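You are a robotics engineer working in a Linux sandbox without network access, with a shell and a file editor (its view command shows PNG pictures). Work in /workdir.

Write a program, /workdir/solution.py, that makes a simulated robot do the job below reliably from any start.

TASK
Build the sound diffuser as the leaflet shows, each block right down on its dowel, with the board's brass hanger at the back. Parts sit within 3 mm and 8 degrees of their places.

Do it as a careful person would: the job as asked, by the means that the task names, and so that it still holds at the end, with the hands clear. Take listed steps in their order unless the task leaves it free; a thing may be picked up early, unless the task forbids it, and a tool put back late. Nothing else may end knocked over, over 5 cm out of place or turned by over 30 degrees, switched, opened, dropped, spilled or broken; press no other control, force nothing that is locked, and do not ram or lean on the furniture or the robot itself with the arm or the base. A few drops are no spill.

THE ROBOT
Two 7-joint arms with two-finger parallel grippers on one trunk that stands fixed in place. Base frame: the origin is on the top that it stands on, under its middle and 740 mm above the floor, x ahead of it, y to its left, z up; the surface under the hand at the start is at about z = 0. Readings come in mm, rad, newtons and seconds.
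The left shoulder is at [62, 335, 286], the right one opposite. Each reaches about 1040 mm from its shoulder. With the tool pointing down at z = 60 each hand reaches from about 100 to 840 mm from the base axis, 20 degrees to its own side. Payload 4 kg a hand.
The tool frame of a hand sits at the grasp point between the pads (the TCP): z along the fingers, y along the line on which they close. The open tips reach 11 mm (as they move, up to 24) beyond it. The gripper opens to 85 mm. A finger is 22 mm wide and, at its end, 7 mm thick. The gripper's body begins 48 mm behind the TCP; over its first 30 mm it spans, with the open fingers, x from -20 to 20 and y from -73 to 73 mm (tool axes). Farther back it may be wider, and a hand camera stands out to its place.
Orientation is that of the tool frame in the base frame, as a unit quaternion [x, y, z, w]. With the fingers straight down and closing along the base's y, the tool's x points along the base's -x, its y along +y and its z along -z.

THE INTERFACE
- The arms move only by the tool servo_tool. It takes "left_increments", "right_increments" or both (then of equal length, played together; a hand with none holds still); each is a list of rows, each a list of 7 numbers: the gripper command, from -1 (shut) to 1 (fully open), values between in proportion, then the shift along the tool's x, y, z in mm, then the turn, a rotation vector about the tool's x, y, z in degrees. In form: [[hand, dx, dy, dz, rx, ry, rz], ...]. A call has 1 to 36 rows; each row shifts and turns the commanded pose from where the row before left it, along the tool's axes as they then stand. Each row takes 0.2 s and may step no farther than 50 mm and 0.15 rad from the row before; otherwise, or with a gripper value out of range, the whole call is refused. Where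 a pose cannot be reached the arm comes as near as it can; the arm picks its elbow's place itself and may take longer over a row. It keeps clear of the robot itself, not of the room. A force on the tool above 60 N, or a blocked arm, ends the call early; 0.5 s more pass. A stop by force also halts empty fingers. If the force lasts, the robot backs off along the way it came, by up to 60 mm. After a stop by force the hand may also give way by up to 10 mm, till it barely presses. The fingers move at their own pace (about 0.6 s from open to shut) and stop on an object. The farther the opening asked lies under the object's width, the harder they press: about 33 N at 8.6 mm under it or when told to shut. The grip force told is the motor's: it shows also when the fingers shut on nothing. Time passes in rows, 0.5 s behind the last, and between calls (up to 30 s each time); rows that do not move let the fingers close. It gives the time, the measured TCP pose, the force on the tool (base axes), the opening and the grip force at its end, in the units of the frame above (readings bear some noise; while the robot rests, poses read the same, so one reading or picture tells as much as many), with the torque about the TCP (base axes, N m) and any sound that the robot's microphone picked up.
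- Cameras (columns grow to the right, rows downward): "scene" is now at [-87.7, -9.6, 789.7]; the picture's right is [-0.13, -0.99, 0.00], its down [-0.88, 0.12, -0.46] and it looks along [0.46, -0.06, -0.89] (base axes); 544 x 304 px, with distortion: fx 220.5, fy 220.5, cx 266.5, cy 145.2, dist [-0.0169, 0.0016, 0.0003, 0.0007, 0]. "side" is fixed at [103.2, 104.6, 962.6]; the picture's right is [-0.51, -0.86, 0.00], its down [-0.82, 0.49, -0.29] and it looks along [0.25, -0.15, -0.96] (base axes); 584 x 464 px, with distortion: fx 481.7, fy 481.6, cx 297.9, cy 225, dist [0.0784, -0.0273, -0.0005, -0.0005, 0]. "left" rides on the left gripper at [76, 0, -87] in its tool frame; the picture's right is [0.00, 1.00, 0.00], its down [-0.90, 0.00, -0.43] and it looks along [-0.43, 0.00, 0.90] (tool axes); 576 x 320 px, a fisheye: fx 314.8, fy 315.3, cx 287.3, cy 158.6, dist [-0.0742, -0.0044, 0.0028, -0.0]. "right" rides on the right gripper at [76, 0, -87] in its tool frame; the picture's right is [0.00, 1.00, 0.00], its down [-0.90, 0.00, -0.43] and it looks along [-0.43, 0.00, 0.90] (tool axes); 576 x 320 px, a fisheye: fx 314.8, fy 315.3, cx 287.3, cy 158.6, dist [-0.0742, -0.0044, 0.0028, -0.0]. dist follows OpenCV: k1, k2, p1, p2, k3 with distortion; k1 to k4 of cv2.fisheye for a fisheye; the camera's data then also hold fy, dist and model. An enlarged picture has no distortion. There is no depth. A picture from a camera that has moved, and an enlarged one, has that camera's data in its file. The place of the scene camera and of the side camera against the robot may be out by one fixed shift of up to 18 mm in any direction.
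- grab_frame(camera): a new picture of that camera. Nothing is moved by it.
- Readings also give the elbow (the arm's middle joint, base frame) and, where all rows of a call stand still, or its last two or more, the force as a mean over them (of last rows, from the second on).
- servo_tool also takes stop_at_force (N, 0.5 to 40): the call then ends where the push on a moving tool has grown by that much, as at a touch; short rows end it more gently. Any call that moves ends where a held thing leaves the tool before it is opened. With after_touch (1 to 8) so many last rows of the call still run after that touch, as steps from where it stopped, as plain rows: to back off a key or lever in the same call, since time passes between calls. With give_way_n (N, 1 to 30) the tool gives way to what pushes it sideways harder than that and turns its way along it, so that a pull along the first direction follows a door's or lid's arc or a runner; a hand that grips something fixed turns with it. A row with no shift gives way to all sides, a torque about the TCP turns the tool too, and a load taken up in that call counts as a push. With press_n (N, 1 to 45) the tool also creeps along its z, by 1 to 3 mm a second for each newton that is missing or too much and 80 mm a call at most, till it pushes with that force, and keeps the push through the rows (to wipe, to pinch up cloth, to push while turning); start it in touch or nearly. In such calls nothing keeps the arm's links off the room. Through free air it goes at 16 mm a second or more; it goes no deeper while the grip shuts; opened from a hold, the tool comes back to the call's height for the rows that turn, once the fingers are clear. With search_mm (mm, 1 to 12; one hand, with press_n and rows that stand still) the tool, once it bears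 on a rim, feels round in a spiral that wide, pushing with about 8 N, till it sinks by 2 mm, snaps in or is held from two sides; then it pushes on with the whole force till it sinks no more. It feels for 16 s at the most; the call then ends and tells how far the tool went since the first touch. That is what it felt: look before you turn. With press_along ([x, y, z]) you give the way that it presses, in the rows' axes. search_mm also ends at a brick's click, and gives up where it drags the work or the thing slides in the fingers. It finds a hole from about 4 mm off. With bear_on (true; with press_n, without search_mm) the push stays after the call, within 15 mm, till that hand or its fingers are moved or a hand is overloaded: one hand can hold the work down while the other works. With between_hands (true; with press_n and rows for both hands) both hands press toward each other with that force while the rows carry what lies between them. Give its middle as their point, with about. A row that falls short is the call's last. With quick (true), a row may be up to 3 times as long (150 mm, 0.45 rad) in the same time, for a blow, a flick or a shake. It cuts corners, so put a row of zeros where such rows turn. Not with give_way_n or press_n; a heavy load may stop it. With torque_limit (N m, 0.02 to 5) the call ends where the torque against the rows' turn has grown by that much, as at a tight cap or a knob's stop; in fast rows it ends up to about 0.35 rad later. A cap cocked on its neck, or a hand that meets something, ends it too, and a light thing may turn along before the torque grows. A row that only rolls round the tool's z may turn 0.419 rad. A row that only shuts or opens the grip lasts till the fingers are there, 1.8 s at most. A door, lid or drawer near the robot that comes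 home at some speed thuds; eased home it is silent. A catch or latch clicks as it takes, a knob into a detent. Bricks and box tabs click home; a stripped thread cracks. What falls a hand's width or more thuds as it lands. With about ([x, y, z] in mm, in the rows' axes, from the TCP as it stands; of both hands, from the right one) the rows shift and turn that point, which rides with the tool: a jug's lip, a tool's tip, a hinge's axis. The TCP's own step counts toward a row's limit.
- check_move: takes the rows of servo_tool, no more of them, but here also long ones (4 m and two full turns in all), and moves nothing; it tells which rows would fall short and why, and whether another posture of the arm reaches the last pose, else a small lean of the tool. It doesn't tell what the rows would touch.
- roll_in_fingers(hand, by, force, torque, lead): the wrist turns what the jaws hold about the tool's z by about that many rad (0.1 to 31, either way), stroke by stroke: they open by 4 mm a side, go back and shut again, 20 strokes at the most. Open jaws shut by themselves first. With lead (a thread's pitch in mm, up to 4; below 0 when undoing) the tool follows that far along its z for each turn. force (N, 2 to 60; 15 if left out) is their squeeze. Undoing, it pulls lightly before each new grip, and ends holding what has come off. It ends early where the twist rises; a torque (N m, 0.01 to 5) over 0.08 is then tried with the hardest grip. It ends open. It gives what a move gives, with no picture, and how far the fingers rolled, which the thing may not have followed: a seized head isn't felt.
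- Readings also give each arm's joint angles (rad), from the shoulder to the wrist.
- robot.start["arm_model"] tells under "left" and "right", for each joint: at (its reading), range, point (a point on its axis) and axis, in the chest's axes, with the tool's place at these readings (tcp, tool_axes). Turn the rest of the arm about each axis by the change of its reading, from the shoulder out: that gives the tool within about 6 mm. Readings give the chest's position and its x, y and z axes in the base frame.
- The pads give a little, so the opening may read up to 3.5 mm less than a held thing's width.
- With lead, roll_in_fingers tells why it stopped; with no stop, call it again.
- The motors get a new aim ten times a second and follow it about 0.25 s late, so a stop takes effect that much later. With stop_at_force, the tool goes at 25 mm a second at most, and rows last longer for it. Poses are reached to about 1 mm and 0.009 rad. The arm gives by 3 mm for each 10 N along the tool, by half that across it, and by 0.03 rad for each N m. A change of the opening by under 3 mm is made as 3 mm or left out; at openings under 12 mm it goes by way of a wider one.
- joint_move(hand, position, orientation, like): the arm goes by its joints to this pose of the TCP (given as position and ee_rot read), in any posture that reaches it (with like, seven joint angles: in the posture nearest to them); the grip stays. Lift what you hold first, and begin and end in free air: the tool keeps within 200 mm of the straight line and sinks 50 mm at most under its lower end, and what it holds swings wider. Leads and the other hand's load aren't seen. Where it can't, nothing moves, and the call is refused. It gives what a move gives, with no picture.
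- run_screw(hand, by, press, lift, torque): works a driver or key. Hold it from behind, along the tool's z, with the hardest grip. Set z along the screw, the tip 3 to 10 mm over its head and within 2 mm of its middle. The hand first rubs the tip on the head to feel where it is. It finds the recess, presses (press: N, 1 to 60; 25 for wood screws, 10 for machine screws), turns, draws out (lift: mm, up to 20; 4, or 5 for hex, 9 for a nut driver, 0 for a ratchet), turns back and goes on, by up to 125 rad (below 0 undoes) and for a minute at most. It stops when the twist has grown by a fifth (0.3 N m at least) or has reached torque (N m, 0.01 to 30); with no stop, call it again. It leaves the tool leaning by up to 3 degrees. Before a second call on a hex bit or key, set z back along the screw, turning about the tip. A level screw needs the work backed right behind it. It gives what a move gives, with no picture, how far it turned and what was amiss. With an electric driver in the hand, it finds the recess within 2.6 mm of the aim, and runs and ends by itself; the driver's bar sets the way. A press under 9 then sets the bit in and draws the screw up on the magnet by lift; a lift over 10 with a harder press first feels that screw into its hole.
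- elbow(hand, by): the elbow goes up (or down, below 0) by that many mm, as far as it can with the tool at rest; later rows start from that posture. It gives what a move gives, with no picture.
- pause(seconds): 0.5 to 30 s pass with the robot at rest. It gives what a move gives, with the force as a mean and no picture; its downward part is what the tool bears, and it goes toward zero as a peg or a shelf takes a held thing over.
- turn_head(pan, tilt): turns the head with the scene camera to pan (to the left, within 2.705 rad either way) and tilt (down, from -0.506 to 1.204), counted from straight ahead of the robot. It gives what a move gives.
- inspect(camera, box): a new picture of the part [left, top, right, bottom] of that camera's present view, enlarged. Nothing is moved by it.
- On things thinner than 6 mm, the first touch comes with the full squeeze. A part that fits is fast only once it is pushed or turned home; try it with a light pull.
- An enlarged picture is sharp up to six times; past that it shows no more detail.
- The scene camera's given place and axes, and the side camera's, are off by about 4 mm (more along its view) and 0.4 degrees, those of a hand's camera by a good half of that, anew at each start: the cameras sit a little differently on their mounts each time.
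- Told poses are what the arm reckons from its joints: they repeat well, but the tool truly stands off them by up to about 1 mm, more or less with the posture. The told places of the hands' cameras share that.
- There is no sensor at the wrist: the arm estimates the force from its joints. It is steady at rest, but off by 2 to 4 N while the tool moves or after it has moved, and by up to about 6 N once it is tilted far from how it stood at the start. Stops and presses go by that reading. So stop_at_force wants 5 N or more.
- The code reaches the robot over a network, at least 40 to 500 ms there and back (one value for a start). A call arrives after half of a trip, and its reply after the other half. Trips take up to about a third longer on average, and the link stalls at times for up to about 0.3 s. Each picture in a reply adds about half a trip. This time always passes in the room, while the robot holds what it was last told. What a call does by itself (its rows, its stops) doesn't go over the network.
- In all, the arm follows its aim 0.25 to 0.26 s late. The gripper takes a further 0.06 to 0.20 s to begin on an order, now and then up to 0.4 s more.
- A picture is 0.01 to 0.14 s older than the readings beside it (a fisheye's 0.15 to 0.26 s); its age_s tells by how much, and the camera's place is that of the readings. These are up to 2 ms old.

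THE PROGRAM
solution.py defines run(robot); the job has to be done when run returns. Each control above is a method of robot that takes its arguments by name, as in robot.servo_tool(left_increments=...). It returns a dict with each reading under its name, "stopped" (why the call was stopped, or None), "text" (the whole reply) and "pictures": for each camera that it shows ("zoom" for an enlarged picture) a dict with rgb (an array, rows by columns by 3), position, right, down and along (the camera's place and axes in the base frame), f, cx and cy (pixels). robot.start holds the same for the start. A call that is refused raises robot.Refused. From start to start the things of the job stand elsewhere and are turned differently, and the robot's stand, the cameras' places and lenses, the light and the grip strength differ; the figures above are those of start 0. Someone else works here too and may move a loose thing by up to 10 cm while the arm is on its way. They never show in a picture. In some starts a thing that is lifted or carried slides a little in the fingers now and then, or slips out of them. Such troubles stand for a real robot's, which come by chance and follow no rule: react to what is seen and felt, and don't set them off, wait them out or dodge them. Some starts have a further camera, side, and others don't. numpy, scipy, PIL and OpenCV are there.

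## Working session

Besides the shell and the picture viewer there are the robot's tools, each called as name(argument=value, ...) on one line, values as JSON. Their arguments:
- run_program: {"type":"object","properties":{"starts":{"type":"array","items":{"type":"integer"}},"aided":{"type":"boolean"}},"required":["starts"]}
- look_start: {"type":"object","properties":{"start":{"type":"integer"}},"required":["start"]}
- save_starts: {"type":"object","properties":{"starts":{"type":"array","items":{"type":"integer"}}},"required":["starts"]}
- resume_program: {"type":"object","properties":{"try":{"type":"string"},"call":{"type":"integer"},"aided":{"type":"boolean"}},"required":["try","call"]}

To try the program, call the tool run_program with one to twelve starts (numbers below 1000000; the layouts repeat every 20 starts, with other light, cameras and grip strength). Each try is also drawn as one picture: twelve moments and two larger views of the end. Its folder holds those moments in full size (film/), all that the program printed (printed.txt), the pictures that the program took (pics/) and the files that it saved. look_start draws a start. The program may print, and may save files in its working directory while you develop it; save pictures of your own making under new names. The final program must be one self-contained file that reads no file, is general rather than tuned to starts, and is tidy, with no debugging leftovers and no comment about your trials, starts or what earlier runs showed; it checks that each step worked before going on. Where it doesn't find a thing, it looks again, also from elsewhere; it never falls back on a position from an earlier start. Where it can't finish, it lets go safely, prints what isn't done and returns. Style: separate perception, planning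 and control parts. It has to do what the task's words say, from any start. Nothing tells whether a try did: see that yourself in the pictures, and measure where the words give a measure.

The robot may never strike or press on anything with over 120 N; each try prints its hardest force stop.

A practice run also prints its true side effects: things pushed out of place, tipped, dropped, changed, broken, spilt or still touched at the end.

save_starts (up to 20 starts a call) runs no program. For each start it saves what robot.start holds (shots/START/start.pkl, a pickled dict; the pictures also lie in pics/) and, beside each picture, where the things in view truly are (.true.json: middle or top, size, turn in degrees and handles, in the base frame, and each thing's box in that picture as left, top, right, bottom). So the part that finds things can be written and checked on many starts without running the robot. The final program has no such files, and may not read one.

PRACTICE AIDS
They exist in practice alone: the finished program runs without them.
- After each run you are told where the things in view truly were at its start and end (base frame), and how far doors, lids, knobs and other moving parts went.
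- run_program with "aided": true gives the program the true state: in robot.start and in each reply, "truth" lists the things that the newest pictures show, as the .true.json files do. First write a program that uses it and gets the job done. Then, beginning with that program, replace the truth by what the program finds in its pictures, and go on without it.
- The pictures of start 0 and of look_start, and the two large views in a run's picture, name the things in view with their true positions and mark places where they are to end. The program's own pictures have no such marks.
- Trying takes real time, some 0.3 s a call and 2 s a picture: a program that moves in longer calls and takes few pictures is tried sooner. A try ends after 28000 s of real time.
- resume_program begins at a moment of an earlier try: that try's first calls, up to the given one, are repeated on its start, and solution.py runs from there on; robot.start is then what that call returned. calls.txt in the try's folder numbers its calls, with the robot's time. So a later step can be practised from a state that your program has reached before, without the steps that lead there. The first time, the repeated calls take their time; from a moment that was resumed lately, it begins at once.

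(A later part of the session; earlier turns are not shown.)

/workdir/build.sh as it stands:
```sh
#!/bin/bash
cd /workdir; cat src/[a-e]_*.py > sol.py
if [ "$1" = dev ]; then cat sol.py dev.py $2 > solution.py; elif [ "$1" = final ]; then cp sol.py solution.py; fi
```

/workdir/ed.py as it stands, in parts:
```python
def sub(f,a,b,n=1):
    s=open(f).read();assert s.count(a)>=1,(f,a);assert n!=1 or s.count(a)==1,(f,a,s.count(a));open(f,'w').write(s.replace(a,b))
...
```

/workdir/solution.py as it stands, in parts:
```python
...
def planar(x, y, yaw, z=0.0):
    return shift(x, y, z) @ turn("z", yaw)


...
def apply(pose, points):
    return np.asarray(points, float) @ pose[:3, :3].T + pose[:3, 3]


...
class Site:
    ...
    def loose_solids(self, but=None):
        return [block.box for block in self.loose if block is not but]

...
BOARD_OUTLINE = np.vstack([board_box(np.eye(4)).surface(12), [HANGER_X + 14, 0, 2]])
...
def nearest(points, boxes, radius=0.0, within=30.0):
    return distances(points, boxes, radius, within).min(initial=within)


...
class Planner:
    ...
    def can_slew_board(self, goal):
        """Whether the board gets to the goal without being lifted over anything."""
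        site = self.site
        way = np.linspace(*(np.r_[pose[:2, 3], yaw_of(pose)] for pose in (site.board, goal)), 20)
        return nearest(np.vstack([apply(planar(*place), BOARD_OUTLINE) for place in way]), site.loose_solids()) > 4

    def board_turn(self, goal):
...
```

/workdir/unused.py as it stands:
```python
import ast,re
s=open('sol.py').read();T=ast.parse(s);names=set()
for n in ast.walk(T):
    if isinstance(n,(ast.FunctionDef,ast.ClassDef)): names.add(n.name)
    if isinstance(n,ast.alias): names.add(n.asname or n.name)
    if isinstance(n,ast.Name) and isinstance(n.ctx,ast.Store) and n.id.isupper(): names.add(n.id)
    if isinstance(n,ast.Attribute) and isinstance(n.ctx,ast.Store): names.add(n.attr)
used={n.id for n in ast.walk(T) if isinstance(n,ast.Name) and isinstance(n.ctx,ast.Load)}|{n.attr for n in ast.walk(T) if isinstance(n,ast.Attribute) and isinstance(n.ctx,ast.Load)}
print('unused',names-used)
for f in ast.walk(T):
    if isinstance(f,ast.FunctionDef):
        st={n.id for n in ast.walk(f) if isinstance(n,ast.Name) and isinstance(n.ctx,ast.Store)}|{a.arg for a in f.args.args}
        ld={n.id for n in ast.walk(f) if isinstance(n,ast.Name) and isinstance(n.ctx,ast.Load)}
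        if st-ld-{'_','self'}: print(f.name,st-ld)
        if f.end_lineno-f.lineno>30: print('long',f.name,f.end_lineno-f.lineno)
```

```bash
cd /workdir && cat src/d_control.py src/e_job.py
```

```text
# ======================================================================================
# Control
# ======================================================================================

TOUCH = 8.0                 # N
HOME_WITHIN = 1.5           # a block this near to the board's face is right down
IN_THE_MOUTH = DOWEL_TOP - BOARD_TOP - 0.8      # below this height the dowel has entered the hole
HAND_WINDOW = (110, 0, 466, 320)                # the part of a hand camera's view that is enlarged


class Setback(Exception):
    """A step did not work; it is worth looking again and trying anew."""


class Body:
    """The robot with its latest readings and its cameras."""

    def __init__(self, robot):
        self.robot = robot
        self.readings = robot.start
        self.arms = {side: Arm(self, side) for side in OTHER}
        self.calibration = Calibration()
        self.head = None

    def ask(self, control, **arguments):
        try:
            return getattr(self.robot, control)(**arguments)
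        except self.robot.Refused as refusal:
            raise Setback(f"{control} was refused: {refusal}") from refusal

    def call(self, control, **arguments):
        """Runs a control that moves the robot; gives why it was stopped, if it was."""
        self.readings = self.ask(control, **arguments)
        return self.readings["stopped"]

    def face_table(self):
        self.call("turn_head", pan=0.0, tilt=1.05)
        self.call("pause", seconds=0.5)
        self.head = self.ask("grab_frame", camera="scene")["pictures"]["scene"]

    def look(self, camera, window=HAND_WINDOW):
        picture = self.ask("inspect", camera=camera, box=[int(v) for v in window])["pictures"]["zoom"]
        boxes = [Box.between([-45, -28, 0], [35, 28, 320])]
        for arm in self.arms.values():
            boxes += [box.moved(arm.pose) for box in hand_boxes(arm.opening)
                      if arm.side != camera or box.pose[0, 3] < 30]
            boxes += [Box.along(start, end, 0.75 * radius, 0.75 * radius)
                      for start, end, radius in arm.kinematics.links(arm.joints)]
        return View(picture, camera, self.calibration.mounts[camera], boxes)

    def look_from_head(self, points):
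        """An enlarged picture that holds all these points."""
        head = self.head
        local = (np.array(points) - head["position"]) @ np.c_[head["right"], head["down"], head["along"]]
        uv = head["f"] * local[:, :2] / local[:, 2:] + [head["cx"], head["cy"]]
        uv = np.clip(uv, 0, head["rgb"].shape[1::-1])
        return self.look("scene", [*uv.min(axis=0), *uv.max(axis=0)])


class Arm:
    """One arm and its gripper."""

    def __init__(self, body, side):
        self.body, self.side = body, side
        self.kinematics = Kinematics(body.readings["arm_model"][side], body.readings["chest position"])
        self.aim = self.pose[:3, :3]        # the commanded axes, along which rows count
        self.grip = 1.0
        self.parked = False
        self.load = None                    # the block in the fingers, in the tool's frame

    def reading(self, name):
        return np.array(self.body.readings[f"{self.side}_{name}"], float)

    @property
    def pose(self):
        return make_pose(self.reading("position"), Rotation.from_quat(self.reading("ee_rot")).as_matrix())

    @property
    def joints(self):
        return self.reading("joint angles")

    @property
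    def opening(self):
        return float(self.reading("opening"))

    def holds(self, width):
        return self.grip < -0.99 and width - 4 < self.opening < width + 2.5

    @property
    def laden(self):
        return self.load is not None and self.holds(self.load.extent[1])

    def play(self, steps, **options):
        rows = [[self.grip, *map(float, step)] for step in steps]
        return self.body.call("servo_tool", **{f"{self.side}_increments": rows}, **options)

    def open(self, width):
        if abs(self.grip - (width / 42.5 - 1)) > 0.01:
            self.grip = float(width / 42.5 - 1)
            self.play(np.zeros((2, 6)))

    def shut(self):
        self.open(0.0)

    def release(self):
        self.open(self.load.extent[1] + NARROW)
        self.load = None

    def swing(self, pose):
        """Goes to a pose by the joints, with the elbow up."""
        posture = self.kinematics.posture(pose, margin=0.0)
        if posture is None:
            raise Setback("a pose is out of reach")
        order = dict(hand=self.side, position=pose[:3, 3].tolist(), like=posture.tolist(),
                     orientation=Rotation.from_matrix(pose[:3, :3]).as_quat().tolist())
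        try:
            stopped = self.body.call("joint_move", **order)
        except Setback:
            count = 1 + min(int(np.abs(posture - self.joints).max() / 0.25), 11)
            for part in np.array_split(np.linspace(self.joints, posture, 2 * count + 1)[1:], 2):
                self.slide(*(self.kinematics.forward(joints)[2] for joints in part))
            return
        self.aim = (self.pose if stopped else pose)[:3, :3]
        self.check_arrival(pose, stopped)

    def slide(self, *poses, pace=25.0):
        """Goes through poses in straight lines, `pace` mm a row."""
        self.check_arrival(poses[-1], self._follow(poses, pace))

    def feel(self, *poses, pace=25.0, force=TOUCH):
        """Goes through poses in straight lines until the tool meets something."""
        self._follow(poses, pace, stop_at_force=float(force + 3 * tilt(self.pose)))

    def wipe(self, pose):
        """Goes to a pose in a straight line, bearing down on what the fingertips touch."""
        self._follow((pose,), 6.0, press_n=TOUCH + 2, press_along=(-self.aim[2]).tolist())

    def _follow(self, poses, pace, **options):
        start, aim, steps = self.pose, self.aim, []
        offset = start[:3, :3].T @ aim
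        for a, b in zip((start,) + poses, poses):
            distance, angle = gap(a, b)
            count = min(int(max(distance / pace, angle / 0.1)) + 1, 36 // len(poses))
            spin = Rotation.from_matrix(aim.T @ b[:3, :3] @ offset).as_rotvec() / count
            for _ in range(count):
                steps.append(np.r_[aim.T @ (b[:3, 3] - a[:3, 3]) / count, np.degrees(spin)])
                aim = aim @ Rotation.from_rotvec(spin).as_matrix()
        stopped = self.play(steps, **options)
        self.aim = aim if gap(self.pose, poses[-1])[1] < 0.03 else self.pose[:3, :3]
        return stopped

    def check_arrival(self, pose, stopped):
        if gap(self.pose, pose)[0] > 10:
            raise Setback(f"the {self.side} arm did not arrive ({stopped or 'it fell short'})")


class Mover:
    """Takes the arms through free air, one at a time."""

    def __init__(self, arms, reach):
        self.arms, self.reach = arms, reach

    def go(self, side, pose):
        self.park(OTHER[side])
        self._travel(self.arms[side], pose)

    def park(self, *sides):
        for side in sides or self.arms:
            arm = self.arms[side]
            pose = self.reach.parking(side, self.reach.roll(side, arm.pose))
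            if not arm.parked or gap(arm.pose, pose)[0] > 15:
                self._travel(arm, pose)
                arm.parked = True

    def _travel(self, arm, pose):
        stations = self.reach.route(arm.side, pose)
        if stations is None:
            raise Setback(f"the {arm.side} arm has no free way")
        arm.parked = False
        for station in stations:
            arm.swing(station)

    def withdraw(self, arm):
        if gap(self.reach.aloft(arm.pose, arm.load), arm.pose)[0] > 3:
            clear = backed_off(arm.pose)
            arm.slide(clear, self.reach.aloft(clear, arm.load))


class Handler:
    """Everything that the hands do to the board and the blocks, with a check of each step."""

    def __init__(self, body, site, reach, mover):
        self.body, self.site, self.reach, self.mover = body, site, reach, mover

    def turn_board(self, goal, side, grasp, stations):
        """Lifts the board by its two middle dowels and turns the hanger to the back."""
        site, arm, planned = self.site, self.body.arms[side], self.site.board
        self.mover.go(side, self.reach.aloft(planned @ grasp))
        arm.open(BOARD_OPENING)
        if not site.refit_board(self.body.look(side)) or gap(site.board, planned)[0] > 5:
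            raise Setback("the board is not where it was")
        self.grip(arm, site.board @ grasp, DOWEL_PITCH + 2 * DOWEL_RADIUS)
        tumbled, site.tumbled = site.tumbled, True
        arm.slide(stations[0] @ grasp, pace=10)
        for station in stations[1:]:
            if not is_near(arm.pose, station @ grasp, 4, 0.05):
                arm.swing(station @ grasp)
        arm.feel(raised(goal @ grasp, -3), force=TOUCH + 3)
        if arm.pose[2, 3] > BOARD_GRIP_Z + 11:
            raise Setback("the board did not come down on the table")
        arm.open(BOARD_OPENING)
        site.board, site.tumbled = goal, tumbled
        self.mover.withdraw(arm)
        view = self.body.look(side)
        if not site.refit_board(view) or hanger_vote(view, site.board) < -0.2:
            raise Setback("the board does not lie as it was put")

    def carry_out(self, transfer):
        arm = self.body.arms[transfer.side]
        self.approach(arm, transfer)
        if not transfer.opening:
            self.drag(arm, transfer)
            return
        self.pick(arm, transfer)
        if transfer.cell:
            self.insert(arm, transfer.cell, transfer.goal)
        else:
            self.set_down(arm, transfer.goal)

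    def approach(self, arm, transfer):
        block = transfer.block
        self.mover.go(arm.side, self.reach.aloft(raised(backed_off(block.pose @ transfer.grasp), 15)))
        arm.open(transfer.opening)
        self.confirm(transfer, self.body.look(arm.side))
        block.sure = False

    def confirm(self, transfer, view):
        """Measures the block once more from above, and sees that the hand still has room."""
        site, block = self.site, transfer.block
        planned = block.pose
        if block.cell:
            site.refit_board(view)
            block.pose = site.seated_block(block.cell).pose
            return
        there = site.refit(view, block, anew=True)
        block.sure = there or (there is None and block.grain < 1.5)
        site.take_in(view)
        hand = apply(block.pose @ transfer.grasp, hand_points(transfer.opening))
        if not block.sure or gap(block.pose, planned)[0] > 15 or nearest(hand, site.solids(but=block)) < 0.5:
            raise Setback("the blocks do not stand where they did")
        if site.tumbled and ends_vote([view], block, site.solids(but=block)) < -0.7:
            block.pose = block.pose @ END_OVER_END
            raise Setback("a block has its hole at the other end")

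    def drag(self, arm, transfer):
        """Draws a block along the table by bearing on it with the shut fingertips."""
        block, tool = transfer.block, transfer.block.pose @ transfer.grasp
        arm.feel(at_height(tool, arm.pose[2, 3]), raised(tool, -2))
        if not is_near(arm.pose, tool, 6, 0.07):
            raise Setback("the hand met something on its way down")
        self.site.tumbled = True
        arm.wipe(at_height(transfer.goal @ transfer.grasp, arm.pose[2, 3]))
        block.pose = transfer.goal
        self.mover.withdraw(arm)

    @staticmethod
    def grip(arm, tool, width):
        arm.feel(at_height(backed_off(tool), arm.pose[2, 3]), backed_off(tool), tool)
        if not is_near(arm.pose, tool, 3, 0.07):
            raise Setback("the hand met something on its way down")
        opening = arm.opening
        arm.shut()
        if not arm.holds(width):
            arm.open(opening)
            raise Setback("the fingers did not close on the part")

    def pick(self, arm, transfer):
        block = transfer.block
        self.grip(arm, block.pose @ transfer.grasp, span(block.kind, transfer.grasp))
        self.site.note_taken(block)
        arm.load = Block(block.kind, inverse(transfer.grasp))
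        arm.load.pose[[0, 2], 3] = (inverse(arm.pose) @ block.pose)[[0, 2], 3]
        arm.slide(raised(arm.pose, 8), self.reach.aloft(raised(arm.pose, 20), arm.load))
        self.check_load(arm)

    @staticmethod
    def check_load(arm):
        if not arm.laden:
            raise Setback("a block slipped out of the fingers")

    def sight_load(self, arm):
        """Measures how the block sits in the fingers; gives the picture."""
        self.check_load(arm)
        view = self.body.look(arm.side)
        held = held_pose(view, Block(arm.load.kind, arm.pose @ arm.load.pose), arm.pose)
        arm.load.pose = inverse(arm.pose) @ held.pose
        return view

    def line_up(self, arm, goal):
        """Brings the held block over its dowel; gives the tool's pose for the block right down."""
        site = self.site
        home = site.board @ goal @ inverse(arm.load.pose)
        for look in range(3):
            if not is_near(arm.pose, at_height(home, arm.pose[2, 3]), 12, 0.15):
                self.mover.go(arm.side, self.reach.aloft(home, arm.load))
            elif look:
                break
            view = self.sight_load(arm)
            if not site.refit_board(view, [arm.load.box.moved(arm.pose)]):
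                raise Setback("the board is not where it was")
            home = site.board @ goal @ inverse(arm.load.pose)
        return home

    def insert(self, arm, cell, goal):
        """Puts the held block on its dowel; where it catches, measures again and tries round about."""
        for radius, pecks in ((0.0, 0), (1.5, 4), (2.8, 6)):
            home = self.line_up(arm, goal)
            offsets = [shift(radius * np.cos(a), radius * np.sin(a))
                       for a in np.linspace(0, 2 * np.pi, pecks, endpoint=False) + np.pi / 4]
            if any(self.push_home(arm, offset @ home) for offset in [np.eye(4)] + offsets):
                self.release_in(arm, cell)
                return
            arm.slide(self.reach.aloft(arm.pose, arm.load))
        self.site.doubts.append(arm.pose[:2, 3])
        raise Setback("a block did not go down on its dowel")

    def push_home(self, arm, home):
        """Lowers the block till it bears; unless it is right down, lifts it off again by a little."""
        def proud():
            self.check_load(arm)
            return arm.pose[2, 3] - home[2, 3]

        arm.feel(at_height(home, arm.pose[2, 3]), raised(home, -3))
        if HOME_WITHIN < proud() < IN_THE_MOUTH:
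            arm.feel(raised(arm.pose, -proud() - 3), pace=2.0, force=2 * TOUCH)
        if proud() <= HOME_WITHIN:
            return True
        arm.slide(raised(arm.pose, 5))
        return False

    def release_in(self, arm, cell):
        """Lets go of a block on its dowel and sees that it stays there."""
        site = self.site
        arm.release()
        site.note_seated(cell)
        arm.slide(raised(arm.pose, 8), self.reach.aloft(raised(arm.pose, 60)))
        view = self.body.look(arm.side)
        if not site.refit_board(view) or not site.check_seat([view], cell):
            site.note_fall(site.seated_block(cell).xy)
            raise Setback("a block does not seem to sit right")

    def set_down(self, arm, goal):
        self.mover.go(arm.side, self.reach.aloft(goal @ inverse(arm.load.pose), arm.load))
        self.sight_load(arm)
        tool = goal @ inverse(arm.load.pose)
        arm.feel(at_height(tool, arm.pose[2, 3]), raised(tool, -1.5))
        self.check_load(arm)
        if arm.pose[2, 3] > tool[2, 3] + 15:
            self.site.doubts.append(goal[:2, 3])
            raise Setback("a block met something on its way down")
        block = Block(arm.load.kind, goal, grain=1.0)
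        block.sure = block.standing
        self.site.loose.append(block)
        arm.release()
        self.mover.withdraw(arm)

    @staticmethod
    def let_go(arm):
        """Lowers what the fingers hold till it bears, and opens them."""
        arm.feel(at_height(arm.pose, fingertip(arm.opening) + 5), force=TOUCH + 3)
        arm.open(min(arm.opening + 10, 85))


# ======================================================================================
# The job
# ======================================================================================

MOST_STEPS = 90
MOST_SETBACKS = 9           # without another block being seated


class Surveyor:
    """Takes the cameras to where they are needed and keeps the site up to date."""

    def __init__(self, body, site, reach, mover):
        self.body, self.site, self.reach, self.mover = body, site, reach, mover
        self.surveyed = False

    def survey(self):
        self.mover.park()
        self.body.face_table()
        self.body.calibration = Calibration()
        votes = self.find_bare_board() + self.calibrate_hand("right")
        self.look_over_table()
        self.read_leaflet()
        self.look_over_table()
        votes += self.calibrate_hand("left")
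        if abs(votes) < 0.5:
            raise Setback("the board's hanger was not found")
        if votes < 0:
            self.site.board = self.site.board @ turn("z", np.pi)
        self.surveyed = True
        self.search_table()

    def look_from(self, side, pose):
        self.mover.go(side, pose)
        self.body.arms[side].open(85)
        return self.body.look(side)

    def find_bare_board(self):
        """Finds the board from the head; gives a vote for the hanger's end."""
        for y in (-150, 150, -400):
            view = self.body.look_from_head([[120, y + 350, 0], [120, y - 350, 0], [560, y, 0]])
            rough, match = locate_board(view, {}, [], LEVEL)
            if match > 0.65:
                view = self.body.look_from_head(Box(rough, np.array([150, 150, 0])).corners())
                rough, match = locate_board(view, {}, [], LEVEL)
            if match > 0.65:
                self.site.board = self.body.calibration.add(view, rough)
                return hanger_vote(view, self.site.board)
        raise Setback("the board was not found")

    def calibrate_hand(self, side):
        """Shows the bare board to a hand's camera from three sides; gives votes for the hanger's end."""
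        site, votes = self.site, []
        sense = np.copysign(1, self.reach.roll(side, self.body.arms[side].pose))
        for roll, z in ((2.0, 200), (0.5, 150), (-1.0, 170)):
            pose = self.reach.viewpoint(side, site.board[:2, 3], z, sense * roll)
            if pose is None:
                continue
            view = self.look_from(side, pose)
            rough, match = fit_board(view, site.board, {}, [], LEVEL) if votes else (None, 0.0)
            if match < 0.7:
                rough, match = locate_board(view, {}, [], LEVEL)
            if abs(wrap(yaw_of(rough) - yaw_of(site.board))) > QUARTER:
                rough = rough @ turn("z", np.pi)
            if match > 0.65:
                site.board = self.body.calibration.add(view, rough)
                votes.append(hanger_vote(view, site.board))
        return sum(votes)

    def read_leaflet(self):
        self.mover.park()
        for aside, half_width in ((0, 240), (-100, 170), (100, 170), (-300, 240), (300, 240)):
            y = self.site.board[1, 3] + aside
            plan = read_plan(self.body.look_from_head(
                [[520, y + half_width, 40], [520, y - half_width, 40], [690, y, 330]]))
            if plan:
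                self.site.plan = plan
                return
        raise Setback("the leaflet could not be read")

    def look_over_table(self):
        """Looks for the blocks and the table's end from the head, with both arms parked."""
        site = self.site
        self.mover.park()
        y = site.board[1, 3]
        for left, right in ((y + 30, y - 490), (y + 400, y - 120)):
            view = self.body.look_from_head([[60, left, 0], [60, right, 0], [540, y, 110]])
            if site.wall is None:
                site.wall = find_table_end(view, min(y - 250, site.low[1]))
            site.take_in(view)

    def look_again(self):
        """Finds everything anew after something unforeseen."""
        site = self.site
        self.mover.park()
        view = self.body.look_from_head(Box(site.board, np.array([220, 240, 0])).corners())
        if not site.refit_board(view):
            site.doubts.append(site.board[:2, 3])
        elif not site.seated and hanger_vote(view, site.board) < -0.2:
            site.board = site.board @ turn("z", np.pi)
        site.unseen[:] = 1
        self.look_over_table()
        self.search_table()

    def search_table(self):
        """Looks closely at doubtful places, then at what is least well seen while blocks lack."""
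        site, visited = self.site, []
        for _ in range(12):
            places = site.doubts + [block.xy for block in site.loose if not block.sure]
            if places:
                self.examine(places[0])
                continue
            found = any(map(site.lacking, KINDS)) and self.reach.search_viewpoint(visited)
            if not found:
                return
            if site.tumbled:
                self.examine(visited[-1][:2])
            else:
                site.take_in(self.look_from(*found))

    def examine(self, xy):
        """Looks at a place from several sides."""
        site = self.site
        side, poses = self.reach.viewpoints_round(xy)
        views = [self.look_from(side, pose) for pose in poses]
        self.mover.park()
        views.append(self.body.look_from_head(Box(shift(*xy, 60), np.array([130, 170, 60])).corners()))
        if np.linalg.norm(xy - site.board[:2, 3]) < 120:
            site.refit_board(views[0])
        for block in site.scrutinise(views, xy):
            self.tell_ends(block, views)

    def tell_ends(self, block, views):
        """Turns a block's frame away from its hole, after a look at its ends if need be."""
        solids = self.site.solids(but=block) + self.site.dowels()
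        votes, viewpoints = ends_vote(views, block, solids), self.reach.viewpoints_of_ends(block)
        while abs(votes) < 0.7 and (viewpoint := next(viewpoints, None)):
            view = self.look_from(*viewpoint)
            fit, _ = Scrutiny(views + [view], block.kind, solids).fit(block.pose, ON_TABLE, 0.5)
            votes += 1.5 * ends_vote([view], fit, solids)
        if votes + 0.01 * block.pose[2, 2] < 0:
            block.pose = block.pose @ END_OVER_END


class Job:
    """Takes the leaflet's steps in their order, and starts afresh from what is seen after a setback."""

    def __init__(self, robot):
        self.body = Body(robot)
        self.arms = self.body.arms
        self.site = Site()
        self.reach = Reach(self.site, self.arms)
        self.planner = Planner(self.site, self.reach)
        self.mover = Mover(self.arms, self.reach)
        self.surveyor = Surveyor(self.body, self.site, self.reach, self.mover)
        self.handler = Handler(self.body, self.site, self.reach, self.mover)

    def run(self):
        setbacks, upset, most_seated = 0, False, 0
        for _ in range(MOST_STEPS):
            try:
                if upset:
                    self.free_hands()
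                if not self.surveyor.surveyed:
                    self.surveyor.survey()
                elif upset:
                    self.surveyor.look_again()
                upset = False
                if self.step():
                    break
                if len(self.site.seated) > most_seated:
                    setbacks, most_seated = 0, len(self.site.seated)
            except Setback as setback:
                setbacks, upset = setbacks + 1, True
                if setbacks > MOST_SETBACKS:
                    raise
                print(f"Looking again: {setback}.")
        else:
            raise Setback("it takes too many steps")
        if abs(yaw_of(self.site.board)) > 1.5 * MOST_ASKEW:
            raise Setback("the board's hanger is no longer at the back")

    def step(self):
        """Does the next thing that the leaflet asks for; tells whether all blocks are seen to be seated."""
        site = self.site
        if not site.seated and self.planner.board_wants_turning():
            self.turn_board()
        elif site.next_kind():
            self.move_a_block()
        else:
            self.surveyor.examine(site.board[:2, 3])
            return site.next_kind() is None
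        return False

    def turn_board(self):
        goal = self.planner.board_place()
        way = self.planner.board_turn(goal)
        if way is None:
            raise Setback("the board can't be turned")
        self.handler.turn_board(goal, *way)

    def move_a_block(self):
        site, transfer = self.site, self.planner.next_transfer()
        if transfer is None:
            kind, site.tumbled = site.next_kind(), True
            raise Setback(f"no {kind} block is in {'reach' if site.blocks(kind) else 'sight'}")
        if transfer.block.sure:
            self.planner.failed.append(transfer)
            self.handler.carry_out(transfer)
            self.planner.failed.pop()
        if transfer.block in site.loose and not transfer.block.sure:
            self.surveyor.examine(transfer.block.xy)

    def free_hands(self):
        """Sets down whatever is still held and takes the hands up out of the way."""
        for arm in self.arms.values():
            if arm.laden:
                self.unload(arm)
            if arm.grip < -0.99 and arm.opening > 25:
                self.handler.let_go(arm)
            if arm.load:
                arm.load = None
                self.site.note_fall(arm.pose[:2, 3])
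            self.mover.withdraw(arm)

    def unload(self, arm):
        for goal in self.planner.unloading(arm):
            try:
                self.mover.withdraw(arm)
                self.handler.set_down(arm, goal)
            except Setback as setback:
                print(f"The block could not be set down: {setback}.")
            if not arm.laden:
                return

    def give_up(self, reason):
        try:
            self.free_hands()
            self.mover.park()
        except Setback as setback:
            print(f"The hands could not be taken clear: {setback}.")
        print(f"The diffuser is not finished: {reason}.")
        for kind in KINDS:
            for row, column in self.site.open_cells(kind):
                print(f"Not fitted: the {kind} block in row {row + 1} from the hanger, column {column + 1}.")


def run(robot):
    job = Job(robot)
    try:
        job.run()
    except Exception as reason:     # whatever stops the job, the hands are to let go safely
        job.give_up(reason)
    else:
        print("The diffuser is built.")
```

```bash
cd /workdir && awk '{ if (length($0)>110) print FILENAME":"FNR": "length($0) }' src/*.py; cat ed.py; cat t_plan.py | head -40; cat t_rand.py | head -60
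```

```text
src/c_planning.py:654: 115
def sub(f,a,b,n=1):
    s=open(f).read();assert s.count(a)>=1,(f,a);assert n!=1 or s.count(a)==1,(f,a,s.count(a));open(f,'w').write(s.replace(a,b))
def cut(f,a,b,new):
    s=open(f).read();i=s.index(a);j=s.index(b,i) if b else len(s);open(f,'w').write(s[:i]+new+s[j:])
A,B,C,D,E=['src/'+n for n in('a_geometry.py','b_perception.py','c_planning.py','d_control.py','e_job.py')]
from mock import *
states=[]
for s in list(map(int,sys.argv[2:])) or sorted(LAY):
    S=site_of(s);J=job_of(S);P=J.planner;t0=time.time();out=[]
    if abs(yaw_of(S.board))>.2: S.board=P.board_place()
    while S.next_kind() and len(out)<30:
        t=P.next_transfer()
        if t is None: out.append('NONE');break
        load=Block(t.block.kind,inverse(t.grasp)).box;a=t.block.pose@t.grasp;b=(S.board if t.cell else np.eye(4))@t.goal@t.grasp
        S.loose.remove(t.block);S.unseen=None;states.append((s,copy.deepcopy(S),t.side,t.block.kind,a,b,inverse(t.grasp)));S.loose.append(t.block)
        out.append(tag(t));do(J,t)
    print(s,'t%.0f'%(time.time()-t0),*out[:len(out)-int(sys.argv[1])],flush=True)
sys.argv[2:] or pickle.dump(states,open('states.pkl','wb'))
from mock import *
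from multiprocessing import Pool
ST=pickle.load(open('states.pkl','rb'))
def make(i):
    r=np.random.default_rng(i)
    while 1:
        s,S,side,kind,a,b,g=copy.deepcopy(ST[r.integers(len(ST))])
        if s==4: continue
        f=r.uniform();xy=a[:2,3]*f+b[:2,3]*(1-f)+r.normal(0,r.choice([50,130]),2);u=r.uniform()
        rest=shift(z=19)@turn('y',QUARTER) if u<.7 else shift(z=HEIGHT[kind]/2)@(np.eye(4) if u<.87 else END_OVER_END)
        B=Block(kind,planar(*xy,r.uniform(0,7))@rest)
        ob=S.solids()+[TRUNK,Reach.beyond(S.wall),Box.between([S.high[0]-270,S.board[1,3]+285,0],[S.high[0]-30,S.board[1,3]+410,100]),Box.between([S.high[0]+40,-999,0],[900,999,99])]+[Box(shift(60,y,0),np.full(3,48.)) for y in(330,-330)]
        if overlap(B.box,ob)<0 and xy[0]>0: S.loose.insert(0,B);return s,S,B
def one(i):
    s,S,b=make(i);J=job_of(S);out=[];t0=time.time();ok=False;mx=0
    while len(out)<16:
        if not S.open_cells(b.kind): ok=True;break
        t=J.planner.next_transfer()
        if t is None: out.append('NONE');break
        out.append(tag(t)+'u'*bool(t.block.cell));mx=max(mx,t.cost);do(J,t)
    return ok,'%d L%d %s %s %s wall%+.0f back%+.0f left%+.0f t%.0f %s'%(i,s,b.kind,b.pose[:3,3].round(),(b.pose[:3,2]*10).round(),b.xy[1]-S.wall,b.xy[0]-S.high[0],b.xy[1]-S.high[1],time.time()-t0,' '.join(out))
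if __name__=='__main__':
    I=eval(sys.argv[1]);C=Counter()
    with open('heap.out','w') as f:
      for ok,line in Pool(2).imap(one,I):
        C[ok]+=1;print(ok,line,file=f,flush=True)
        if not ok or len(I)<15: print(line,flush=True)
    print(C)
```

```bash
cd /workdir && python - <<'E'
from ed import *
sub(C,'''        return nearest(np.vstack([apply(planar(*place), BOARD_OUTLINE) for place in way]), site.loose_solids()) > 4
''','''        swept = np.vstack([apply(planar(*place), BOARD_OUTLINE) for place in way])
        return nearest(swept, site.loose_solids()) > 4
''')
E
./build.sh final && python unused.py; (timeout 250 python t_plan.py 10 0 4 7 13 &  timeout 280 python t_rand.py '[11,33,105,106]'; wait); python -m pyflakes solution.py 2>&1 | head
```

```text
unused {'__init__'}
0 t6 cL3 cL2^10 cL4^10 cR5^20 oR9^15T cR2^10 oR0 oR1 oR1 oR2^10 oL3
4 t7 cR7^10 cR1^10 cR4^30 cL6^30 oR13^60T cR4^20 oR0 oR4 oR0 oL5 oL3^20
11 L19 cream [  82. -236.   19.] [-10.  -2.   0.] wall+280 back-386 left-437 t14 cR9^38DRAG cL8Y cL6^60T cL0 cL2^10 tR13T cR5^30 cR16^45T cL3
33 L10 cream [ 144. -326.   19.] [  3. -10.   0.] wall+439 back-376 left-280 t2 cR9^38DRAG cR7^30Y cR7^45T cR2^10
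105 L13 black [ 459. -414.   19.] [10. -1.  0.] wall+57 back-56 left-684 t3 bL3 bR3 bR16^19DRAG bR10^30T bR1
7 t4 cR3 cR1 cR4^30 cR5^40 cR8^20 oR0 oR1 oR2^10 oR2^10 oR2
106 L9 cream [275.  58.  15.] [  0.  -0. -10.] wall+571 back-242 left-125 t12 cR3 cR4^30 cR4^30 cR7^30 cL15DRAG cL6^30Y cL7^15Y cL7^45T cL1
Counter({True: 4})
13 t2 cL3 cL1 cR5^10 cL8^20 cL3 oL0 oL1 oL1^10 oL2^10 oR3
python3.13: No module named pyflakes
```

```bash
cd /workdir && diff <(cat src_017/[a-c]_*.py) <(cat src/[a-c]_*.py); diff src_017/e_job.py src/e_job.py | head -300
```

```text
2a3,7
> The robot reads the pattern from the leaflet, finds the board and the blocks by fitting their
> outlines to its pictures, turns the board's hanger to the back if need be, and seats the blocks
> from the shortest to the tallest. Each step is checked by touch and by sight; after a setback it
> looks again and plans anew from what it then finds.
> 
138a144
>     """A box with its frame at its middle, and half its size along each axis."""
313a320
>     """A smooth step from 0 to 1."""
353a361
>         """Maps of each block colour and of brass; cream is told by being paler than the wood nearby."""
386a395
>         """How many mm a pixel spans at a point."""
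648c657,658
<     GOOD, BEYOND_DOUBT = 0.45, 0.62         # matches
---
>     GOOD = 0.45                 # the least match that counts as a block
>     BEYOND_DOUBT = 0.62
1050c1060,1061
<             board, match = max((board, match), locate_board(view, self.seated, solids), key=lambda fit: fit[1])
---
>             elsewhere = locate_board(view, self.seated, solids)
>             board, match = max((board, match), elsewhere, key=lambda fit: fit[1])
1137a1149,1150
> MOST_TILT = 1.1             # of the tool from straight down
> MOST_ASKEW = np.radians(12)     # of the board, for its hanger to count as at the back
1233c1246
<     return [grasp for grasp in all_round_grasps(kind) if 0.5 < tilt(grasp) < 1.1]
---
>     return [grasp for grasp in all_round_grasps(kind) if 0.5 < tilt(grasp) < MOST_TILT]
1267a1281
>         """How much this transfer repeats another."""
1340c1354,1356
<         return np.min([np.linalg.norm(xy - arm.shoulder[:2], axis=-1) for arm in self.kinematics.values()], axis=0)
---
>         """The distance from the nearer arm's foot."""
>         feet = [kinematics.shoulder[:2] for kinematics in self.kinematics.values()]
>         return np.min([np.linalg.norm(xy - foot, axis=-1) for foot in feet], axis=0)
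1369c1385
<         if tilt(tool) > 1.1 or (points @ tool[2, :3]).min() + tool[2, 3] < ample / 4:
---
>         if tilt(tool) > MOST_TILT or (points @ tool[2, :3]).min() + tool[2, 3] < ample / 4:
1383,1384c1399,1401
<         return (tightness(known, ample) + tightness(overhead, ample) + 0.1 * max(25 - overhead, 0)
<                 + 0.1 * max(12 - doubtful, 0) + (min(doubtful, 0) / 10) ** 2 + 3 * tilt(tool) + 10 * straight_wrist)
---
>         cramped = tightness(known, ample) + tightness(overhead, ample) + 0.1 * max(25 - overhead, 0)
>         risky = 0.1 * max(12 - doubtful, 0) + (min(doubtful, 0) / 10) ** 2
>         return cramped + risky + 3 * tilt(tool) + 10 * straight_wrist
1435c1452,1453
<         points = np.vstack([hand_points(round(arm.opening))[::2]] + ([arm.load.box.surface(15)] if arm.load else []))
---
>         load = [arm.load.box.surface(15)] if arm.load else []
>         points = np.vstack([hand_points(round(arm.opening))[::2]] + load)
1437c1455,1456
<         needed = np.min([(12, 12)] + [self.clearances(side, end, points, solids) for end in postures], axis=0) - 3
---
>         at_ends = [self.clearances(side, end, points, solids) for end in postures]
>         needed = np.min(at_ends + [(12, 12)], axis=0) - 3
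1482c1501,1502
<             for aside, elevation, side in itertools.product((0, 0.4, -0.4, 0.7, -0.7), (0.75, 1.0, 0.5, 1.2), sides):
---
>             for aside, elevation, side in itertools.product(
>                     (0, 0.4, -0.4, 0.7, -0.7), (0.75, 1.0, 0.5, 1.2), sides):
1618c1638
<         top = block.pose[2, 3] + (block.box.half / np.maximum(np.abs(block.pose[2, :3]), 1e-6)).min()
---
>         top = block.pose[2, 3] + 1 / np.abs(block.pose[2, :3] / block.box.half).max()
1640c1660
<         """Yields the cost, cell and tool's pose, in the goal's frame, for each way to a (cell, pose)."""
---
>         """Yields the cost, cell, tool's pose in the goal's frame and posture for each way to a goal."""
1647c1667,1668
<                 yield cost + blind / 30, cell, goal @ turned @ grasp, self.reach.kinematics[side].posture(tool)
---
>                 posture = self.reach.kinematics[side].posture(tool)
>                 yield cost + blind / 30, cell, goal @ turned @ grasp, posture
1650c1671
<         """Every feasible way to take one of the blocks to one of the goals."""
---
>         """Every feasible way to take one of the blocks to one of the goals, which are (cell, pose)."""
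1654c1675
<             if not any(tilt(goal @ turned @ grasp) < 1.1 for _, goal in goals[:1] for turned in QUARTER_TURNS):
---
>             if not goals or all(tilt(goals[0][1] @ turned @ grasp) > MOST_TILT for turned in QUARTER_TURNS):
1685c1706,1707
<         return cheapest([option for option in chosen if not option.obstacles and option.cost < AWKWARD] or chosen)
---
>         easy = [option for option in chosen if not option.obstacles and option.cost < AWKWARD]
>         return cheapest(easy or chosen)
1694c1716,1717
<         room = np.min([from_feet - 70] + [box.distance(points) for box in site.solids(but=block) + [TRUNK]], axis=0)
---
>         from_solids = [box.distance(points) for box in site.solids(but=block) + [TRUNK]]
>         room = np.min(from_solids + [from_feet - 70], axis=0)
1713,1714c1736,1738
<         options = self.transfers([block], self.table_goals(block, lying, waiting), all_round_grasps(block.kind))
<         return cheapest([option for option in options if not any(t.block in option.obstacles for t in waiting)])
---
>         goals = self.table_goals(block, lying, waiting)
>         return cheapest(option for option in self.transfers([block], goals, all_round_grasps(block.kind))
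>                         if not any(other.block in option.obstacles for other in waiting))
1747a1772,1776
>     def board_wants_turning(self):
>         """Whether the board lies wrong, or a little askew with room to square it."""
>         askew = abs(yaw_of(self.site.board))
>         return askew > MOST_ASKEW or (askew > np.radians(5) and self.can_slew_board(self.board_place()))
> 
1764c1793,1794
<         return nearest(np.vstack([apply(planar(*place), BOARD_OUTLINE) for place in way]), site.loose_solids()) > 4
---
>         swept = np.vstack([apply(planar(*place), BOARD_OUTLINE) for place in way])
>         return nearest(swept, site.loose_solids()) > 4
7,40d6
< HOME_WITHIN = 1.5           # a block this near to the board's face is right down
< IN_THE_MOUTH = DOWEL_TOP - BOARD_TOP - 0.8      # below this height the dowel has entered the hole
< 
< 
< class Mover:
<     """Takes the arms through free air, one at a time."""
< 
<     def __init__(self, arms, reach):
<         self.arms, self.reach = arms, reach
< 
<     def go(self, side, pose):
<         self.park(OTHER[side])
<         self._travel(self.arms[side], pose)
< 
<     def park(self, *sides):
<         for side in sides or self.arms:
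<             arm = self.arms[side]
<             pose = self.reach.parking(side, self.reach.roll(side, arm.pose))
<             if not arm.parked or gap(arm.pose, pose)[0] > 15:
<                 self._travel(arm, pose)
<                 arm.parked = True
< 
<     def _travel(self, arm, pose):
<         stations = self.reach.route(arm.side, pose)
<         if stations is None:
<             raise Setback(f"the {arm.side} arm has no free way")
<         arm.parked = False
<         for station in stations:
<             arm.swing(station)
< 
<     def withdraw(self, arm):
<         if gap(self.reach.aloft(arm.pose, arm.load), arm.pose)[0] > 3:
<             clear = backed_off(arm.pose)
<             arm.slide(clear, self.reach.aloft(clear, arm.load))
178a145,146
>     """Takes the leaflet's steps in their order, and starts afresh from what is seen after a setback."""
> 
186a155
>         self.handler = Handler(self.body, self.site, self.reach, self.mover)
200c169
<                     return
---
>                     break
208c177,180
<         raise Setback("it takes too many steps")
---
>         else:
>             raise Setback("it takes too many steps")
>         if abs(yaw_of(self.site.board)) > 1.5 * MOST_ASKEW:
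>             raise Setback("the board's hanger is no longer at the back")
211,214c183,185
<         """Does the next thing that the leaflet asks for; tells whether the diffuser is finished."""
<         site, planner = self.site, self.planner
<         askew = 0 if site.seated else np.degrees(abs(yaw_of(site.board)))
<         if askew > 12 or (askew > 5 and planner.can_slew_board(planner.board_place())):
---
>         """Does the next thing that the leaflet asks for; tells whether all blocks are seen to be seated."""
>         site = self.site
>         if not site.seated and self.planner.board_wants_turning():
224,225c195
<         """Lifts the board by its two middle dowels and turns the hanger to the back."""
<         site, goal = self.site, self.planner.board_place()
---
>         goal = self.planner.board_place()
229,249c199
<         side, grasp, stations = way
<         arm, planned = self.arms[side], site.board
<         self.mover.go(side, self.reach.aloft(planned @ grasp))
<         arm.open(BOARD_OPENING)
<         if not site.refit_board(self.body.look(side)) or gap(site.board, planned)[0] > 5:
<             raise Setback("the board is not where it was")
<         self.grip(arm, site.board @ grasp, DOWEL_PITCH + 2 * DOWEL_RADIUS)
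<         tumbled, site.tumbled = site.tumbled, True
<         arm.slide(stations[0] @ grasp, pace=10)
<         for station in stations[1:]:
<             if not is_near(arm.pose, station @ grasp, 4, 0.05):
<                 arm.swing(station @ grasp)
<         arm.feel(raised(goal @ grasp, -3), force=TOUCH + 3)
<         if arm.pose[2, 3] > BOARD_GRIP_Z + 11:
<             raise Setback("the board did not come down on the table")
<         arm.open(BOARD_OPENING)
<         site.board, site.tumbled = goal, tumbled
<         self.mover.withdraw(arm)
<         view = self.body.look(side)
<         if not site.refit_board(view) or hanger_vote(view, site.board) < -0.2:
<             raise Setback("the board does not lie as it was put")
---
>         self.handler.turn_board(goal, *way)
252c202
<         transfer, kind = self.planner.next_transfer(), self.site.next_kind()
---
>         site, transfer = self.site, self.planner.next_transfer()
254,256c204,210
<             self.site.tumbled = True
<             raise Setback(f"no {kind} block is in reach" if self.site.blocks(kind) else f"a {kind} block is missing")
<         if not transfer.block.sure:
---
>             kind, site.tumbled = site.next_kind(), True
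>             raise Setback(f"no {kind} block is in {'reach' if site.blocks(kind) else 'sight'}")
>         if transfer.block.sure:
>             self.planner.failed.append(transfer)
>             self.handler.carry_out(transfer)
>             self.planner.failed.pop()
>         if transfer.block in site.loose and not transfer.block.sure:
258,406d211
<             return
<         arm = self.arms[transfer.side]
<         self.planner.failed.append(transfer)
<         self.approach(arm, transfer)
<         if not transfer.opening:
<             self.drag(arm, transfer)
<         elif transfer.cell:
<             self.pick(arm, transfer)
<             self.insert(arm, transfer.cell, transfer.goal)
<         else:
<             self.pick(arm, transfer)
<             self.set_down(arm, transfer.goal)
<         self.planner.failed.pop()
< 
<     def grip(self, arm, tool, width):
<         arm.feel(at_height(backed_off(tool), arm.pose[2, 3]), backed_off(tool), tool)
<         if not is_near(arm.pose, tool, 3, 0.07):
<             raise Setback("the hand met something on its way down")
<         opening = arm.opening
<         arm.shut()
<         if not arm.holds(width):
<             arm.open(opening)
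<             raise Setback("the fingers did not close on the part")
< 
<     def approach(self, arm, transfer):
<         block = transfer.block
<         self.mover.go(arm.side, self.reach.aloft(raised(backed_off(block.pose @ transfer.grasp), 15)))
<         arm.open(transfer.opening)
<         self.confirm(transfer, self.body.look(arm.side))
<         block.sure = False
< 
<     def drag(self, arm, transfer):
<         block, tool = transfer.block, transfer.block.pose @ transfer.grasp
<         arm.feel(at_height(tool, arm.pose[2, 3]), raised(tool, -2))
<         if not is_near(arm.pose, tool, 6, 0.07):
<             raise Setback("the hand met something on its way down")
<         self.site.tumbled = True
<         arm.wipe(at_height(transfer.goal @ transfer.grasp, arm.pose[2, 3]))
<         block.pose = transfer.goal
<         self.mover.withdraw(arm)
<         self.surveyor.examine(block.xy)
< 
<     def pick(self, arm, transfer):
<         block = transfer.block
<         self.grip(arm, block.pose @ transfer.grasp, span(block.kind, transfer.grasp))
<         self.site.note_taken(block)
<         arm.load = Block(block.kind, inverse(transfer.grasp))
<         arm.load.pose[[0, 2], 3] = (inverse(arm.pose) @ block.pose)[[0, 2], 3]
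<         arm.slide(raised(arm.pose, 8), self.reach.aloft(raised(arm.pose, 20), arm.load))
<         self.check_load(arm)
< 
<     def confirm(self, transfer, view):
<         """Measures the block once more from above, and sees that the hand still has room."""
<         site, block = self.site, transfer.block
<         planned = block.pose
<         if block.cell:
<             site.refit_board(view)
<             block.pose = site.seated_block(block.cell).pose
<             return
<         there = site.refit(view, block, anew=True)
<         block.sure = there or (there is None and block.grain < 1.5)
<         site.take_in(view)
<         hand = apply(block.pose @ transfer.grasp, hand_points(transfer.opening))
<         if not block.sure or gap(block.pose, planned)[0] > 15 or nearest(hand, site.solids(but=block)) < 0.5:
<             raise Setback("the blocks do not stand where they did")
<         if site.tumbled and ends_vote([view], block, site.solids(but=block)) < -0.7:
<             block.pose = block.pose @ END_OVER_END
<             raise Setback("a block has its hole at the other end")
< 
<     @staticmethod
<     def check_load(arm):
<         if not arm.laden:
<             raise Setback("a block slipped out of the fingers")
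< 
<     def sight_load(self, arm):
<         """Measures how the block sits in the fingers; gives the picture."""
<         self.check_load(arm)
<         view = self.body.look(arm.side)
<         held = held_pose(view, Block(arm.load.kind, arm.pose @ arm.load.pose), arm.pose)
<         arm.load.pose = inverse(arm.pose) @ held.pose
<         return view
< 
<     def line_up(self, arm, goal):
<         """Brings the held block over its dowel; gives the tool's pose for the block right down."""
<         site = self.site
<         home = site.board @ goal @ inverse(arm.load.pose)
<         for look in range(3):
<             if not is_near(arm.pose, at_height(home, arm.pose[2, 3]), 12, 0.15):
<                 self.mover.go(arm.side, self.reach.aloft(home, arm.load))
<             elif look:
<                 break
<             view = self.sight_load(arm)
<             if not site.refit_board(view, [arm.load.box.moved(arm.pose)]):
<                 raise Setback("the board is not where it was")
<             home = site.board @ goal @ inverse(arm.load.pose)
<         return home
< 
<     def insert(self, arm, cell, goal):
<         """Puts the held block on its dowel; where it catches, measures again and tries round about."""
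<         for radius, pecks in ((0.0, 0), (1.5, 4), (2.8, 6)):
<             home = self.line_up(arm, goal)
<             offsets = [shift(radius * np.cos(a), radius * np.sin(a))
<                        for a in np.linspace(0, 2 * np.pi, pecks, endpoint=False) + np.pi / 4]
<             if any(self.push_home(arm, offset @ home) for offset in [np.eye(4)] + offsets):
<                 self.release_in(arm, cell)
<                 return
<             arm.slide(self.reach.aloft(arm.pose, arm.load))
<         self.site.doubts.append(arm.pose[:2, 3])
<         raise Setback("a block did not go down on its dowel")
< 
<     def push_home(self, arm, home):
<         """Lowers the block till it bears; unless it is right down, lifts it off again by a little."""
<         def proud():
<             self.check_load(arm)
<             return arm.pose[2, 3] - home[2, 3]
< 
<         arm.feel(at_height(home, arm.pose[2, 3]), raised(home, -3))
<         if HOME_WITHIN < proud() < IN_THE_MOUTH:
<             arm.feel(raised(arm.pose, -proud() - 3), pace=2.0, force=2 * TOUCH)
<         if proud() <= HOME_WITHIN:
<             return True
<         arm.slide(raised(arm.pose, 5))
<         return False
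< 
<     def release_in(self, arm, cell):
<         """Lets go of a block on its dowel and sees that it stays there."""
<         site = self.site
<         arm.release()
<         site.note_seated(cell)
<         arm.slide(raised(arm.pose, 8), self.reach.aloft(raised(arm.pose, 60)))
<         view = self.body.look(arm.side)
<         if not site.refit_board(view) or not site.check_seat([view], cell):
<             site.note_fall(site.seated_block(cell).xy)
<             raise Setback("a block does not seem to sit right")
< 
<     def set_down(self, arm, goal):
<         self.mover.go(arm.side, self.reach.aloft(goal @ inverse(arm.load.pose), arm.load))
<         self.sight_load(arm)
<         tool = goal @ inverse(arm.load.pose)
<         arm.feel(at_height(tool, arm.pose[2, 3]), raised(tool, -1.5))
<         self.check_load(arm)
<         if arm.pose[2, 3] > tool[2, 3] + 15:
<             self.site.doubts.append(goal[:2, 3])
<             raise Setback("a block met something on its way down")
<         block = Block(arm.load.kind, goal, grain=1.0)
<         block.sure = block.standing
<         self.site.loose.append(block)
<         arm.release()
<         self.mover.withdraw(arm)
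414c219
<                 self.let_go(arm)
---
>                 self.handler.let_go(arm)
424c229
<                 self.set_down(arm, goal)
---
>                 self.handler.set_down(arm, goal)
430,435d234
<     @staticmethod
<     def let_go(arm):
<         """Lowers what the fingers hold till it bears, and opens them."""
<         arm.feel(at_height(arm.pose, fingertip(arm.opening) + 5), force=TOUCH + 3)
<         arm.open(min(arm.opening + 10, 85))
< 
452c251
<     except Setback as reason:
---
>     except Exception as reason:     # whatever stops the job, the hands are to let go safely
```

```bash
cd /workdir && grep -n "sure" src/*.py | grep -v -i measure; cmp sol.py solution.py && echo same; tail -5 solution.py
```

```text
src/a_geometry.py:186:    sure: bool = True           # False while it is only presumed to stand upright
src/b_perception.py:722:            other.sure &= other.flat or overlap(other.box, [block.box]) < -8
src/b_perception.py:764:                    block.sure = not self.tumbled
src/b_perception.py:797:            if not block.sure or (seen > 0.7 and fit.match < Scrutiny.GOOD):
src/b_perception.py:811:            while sum(block.sure for block in self.blocks(kind)) < len(self.open_cells(kind)):
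src/d_control.py:235:        block.sure = False
src/d_control.py:246:        block.sure = there or (there is None and block.grain < 1.5)
src/d_control.py:249:        if not block.sure or gap(block.pose, planned)[0] > 15 or nearest(hand, site.solids(but=block)) < 0.5:
src/d_control.py:362:        block.sure = block.standing
src/e_job.py:108:            places = site.doubts + [block.xy for block in site.loose if not block.sure]
src/e_job.py:206:        if transfer.block.sure:
src/e_job.py:210:        if transfer.block in site.loose and not transfer.block.sure:
same
        job.run()
    except Exception as reason:     # whatever stops the job, the hands are to let go safely
        job.give_up(reason)
    else:
        print("The diffuser is built.")
```

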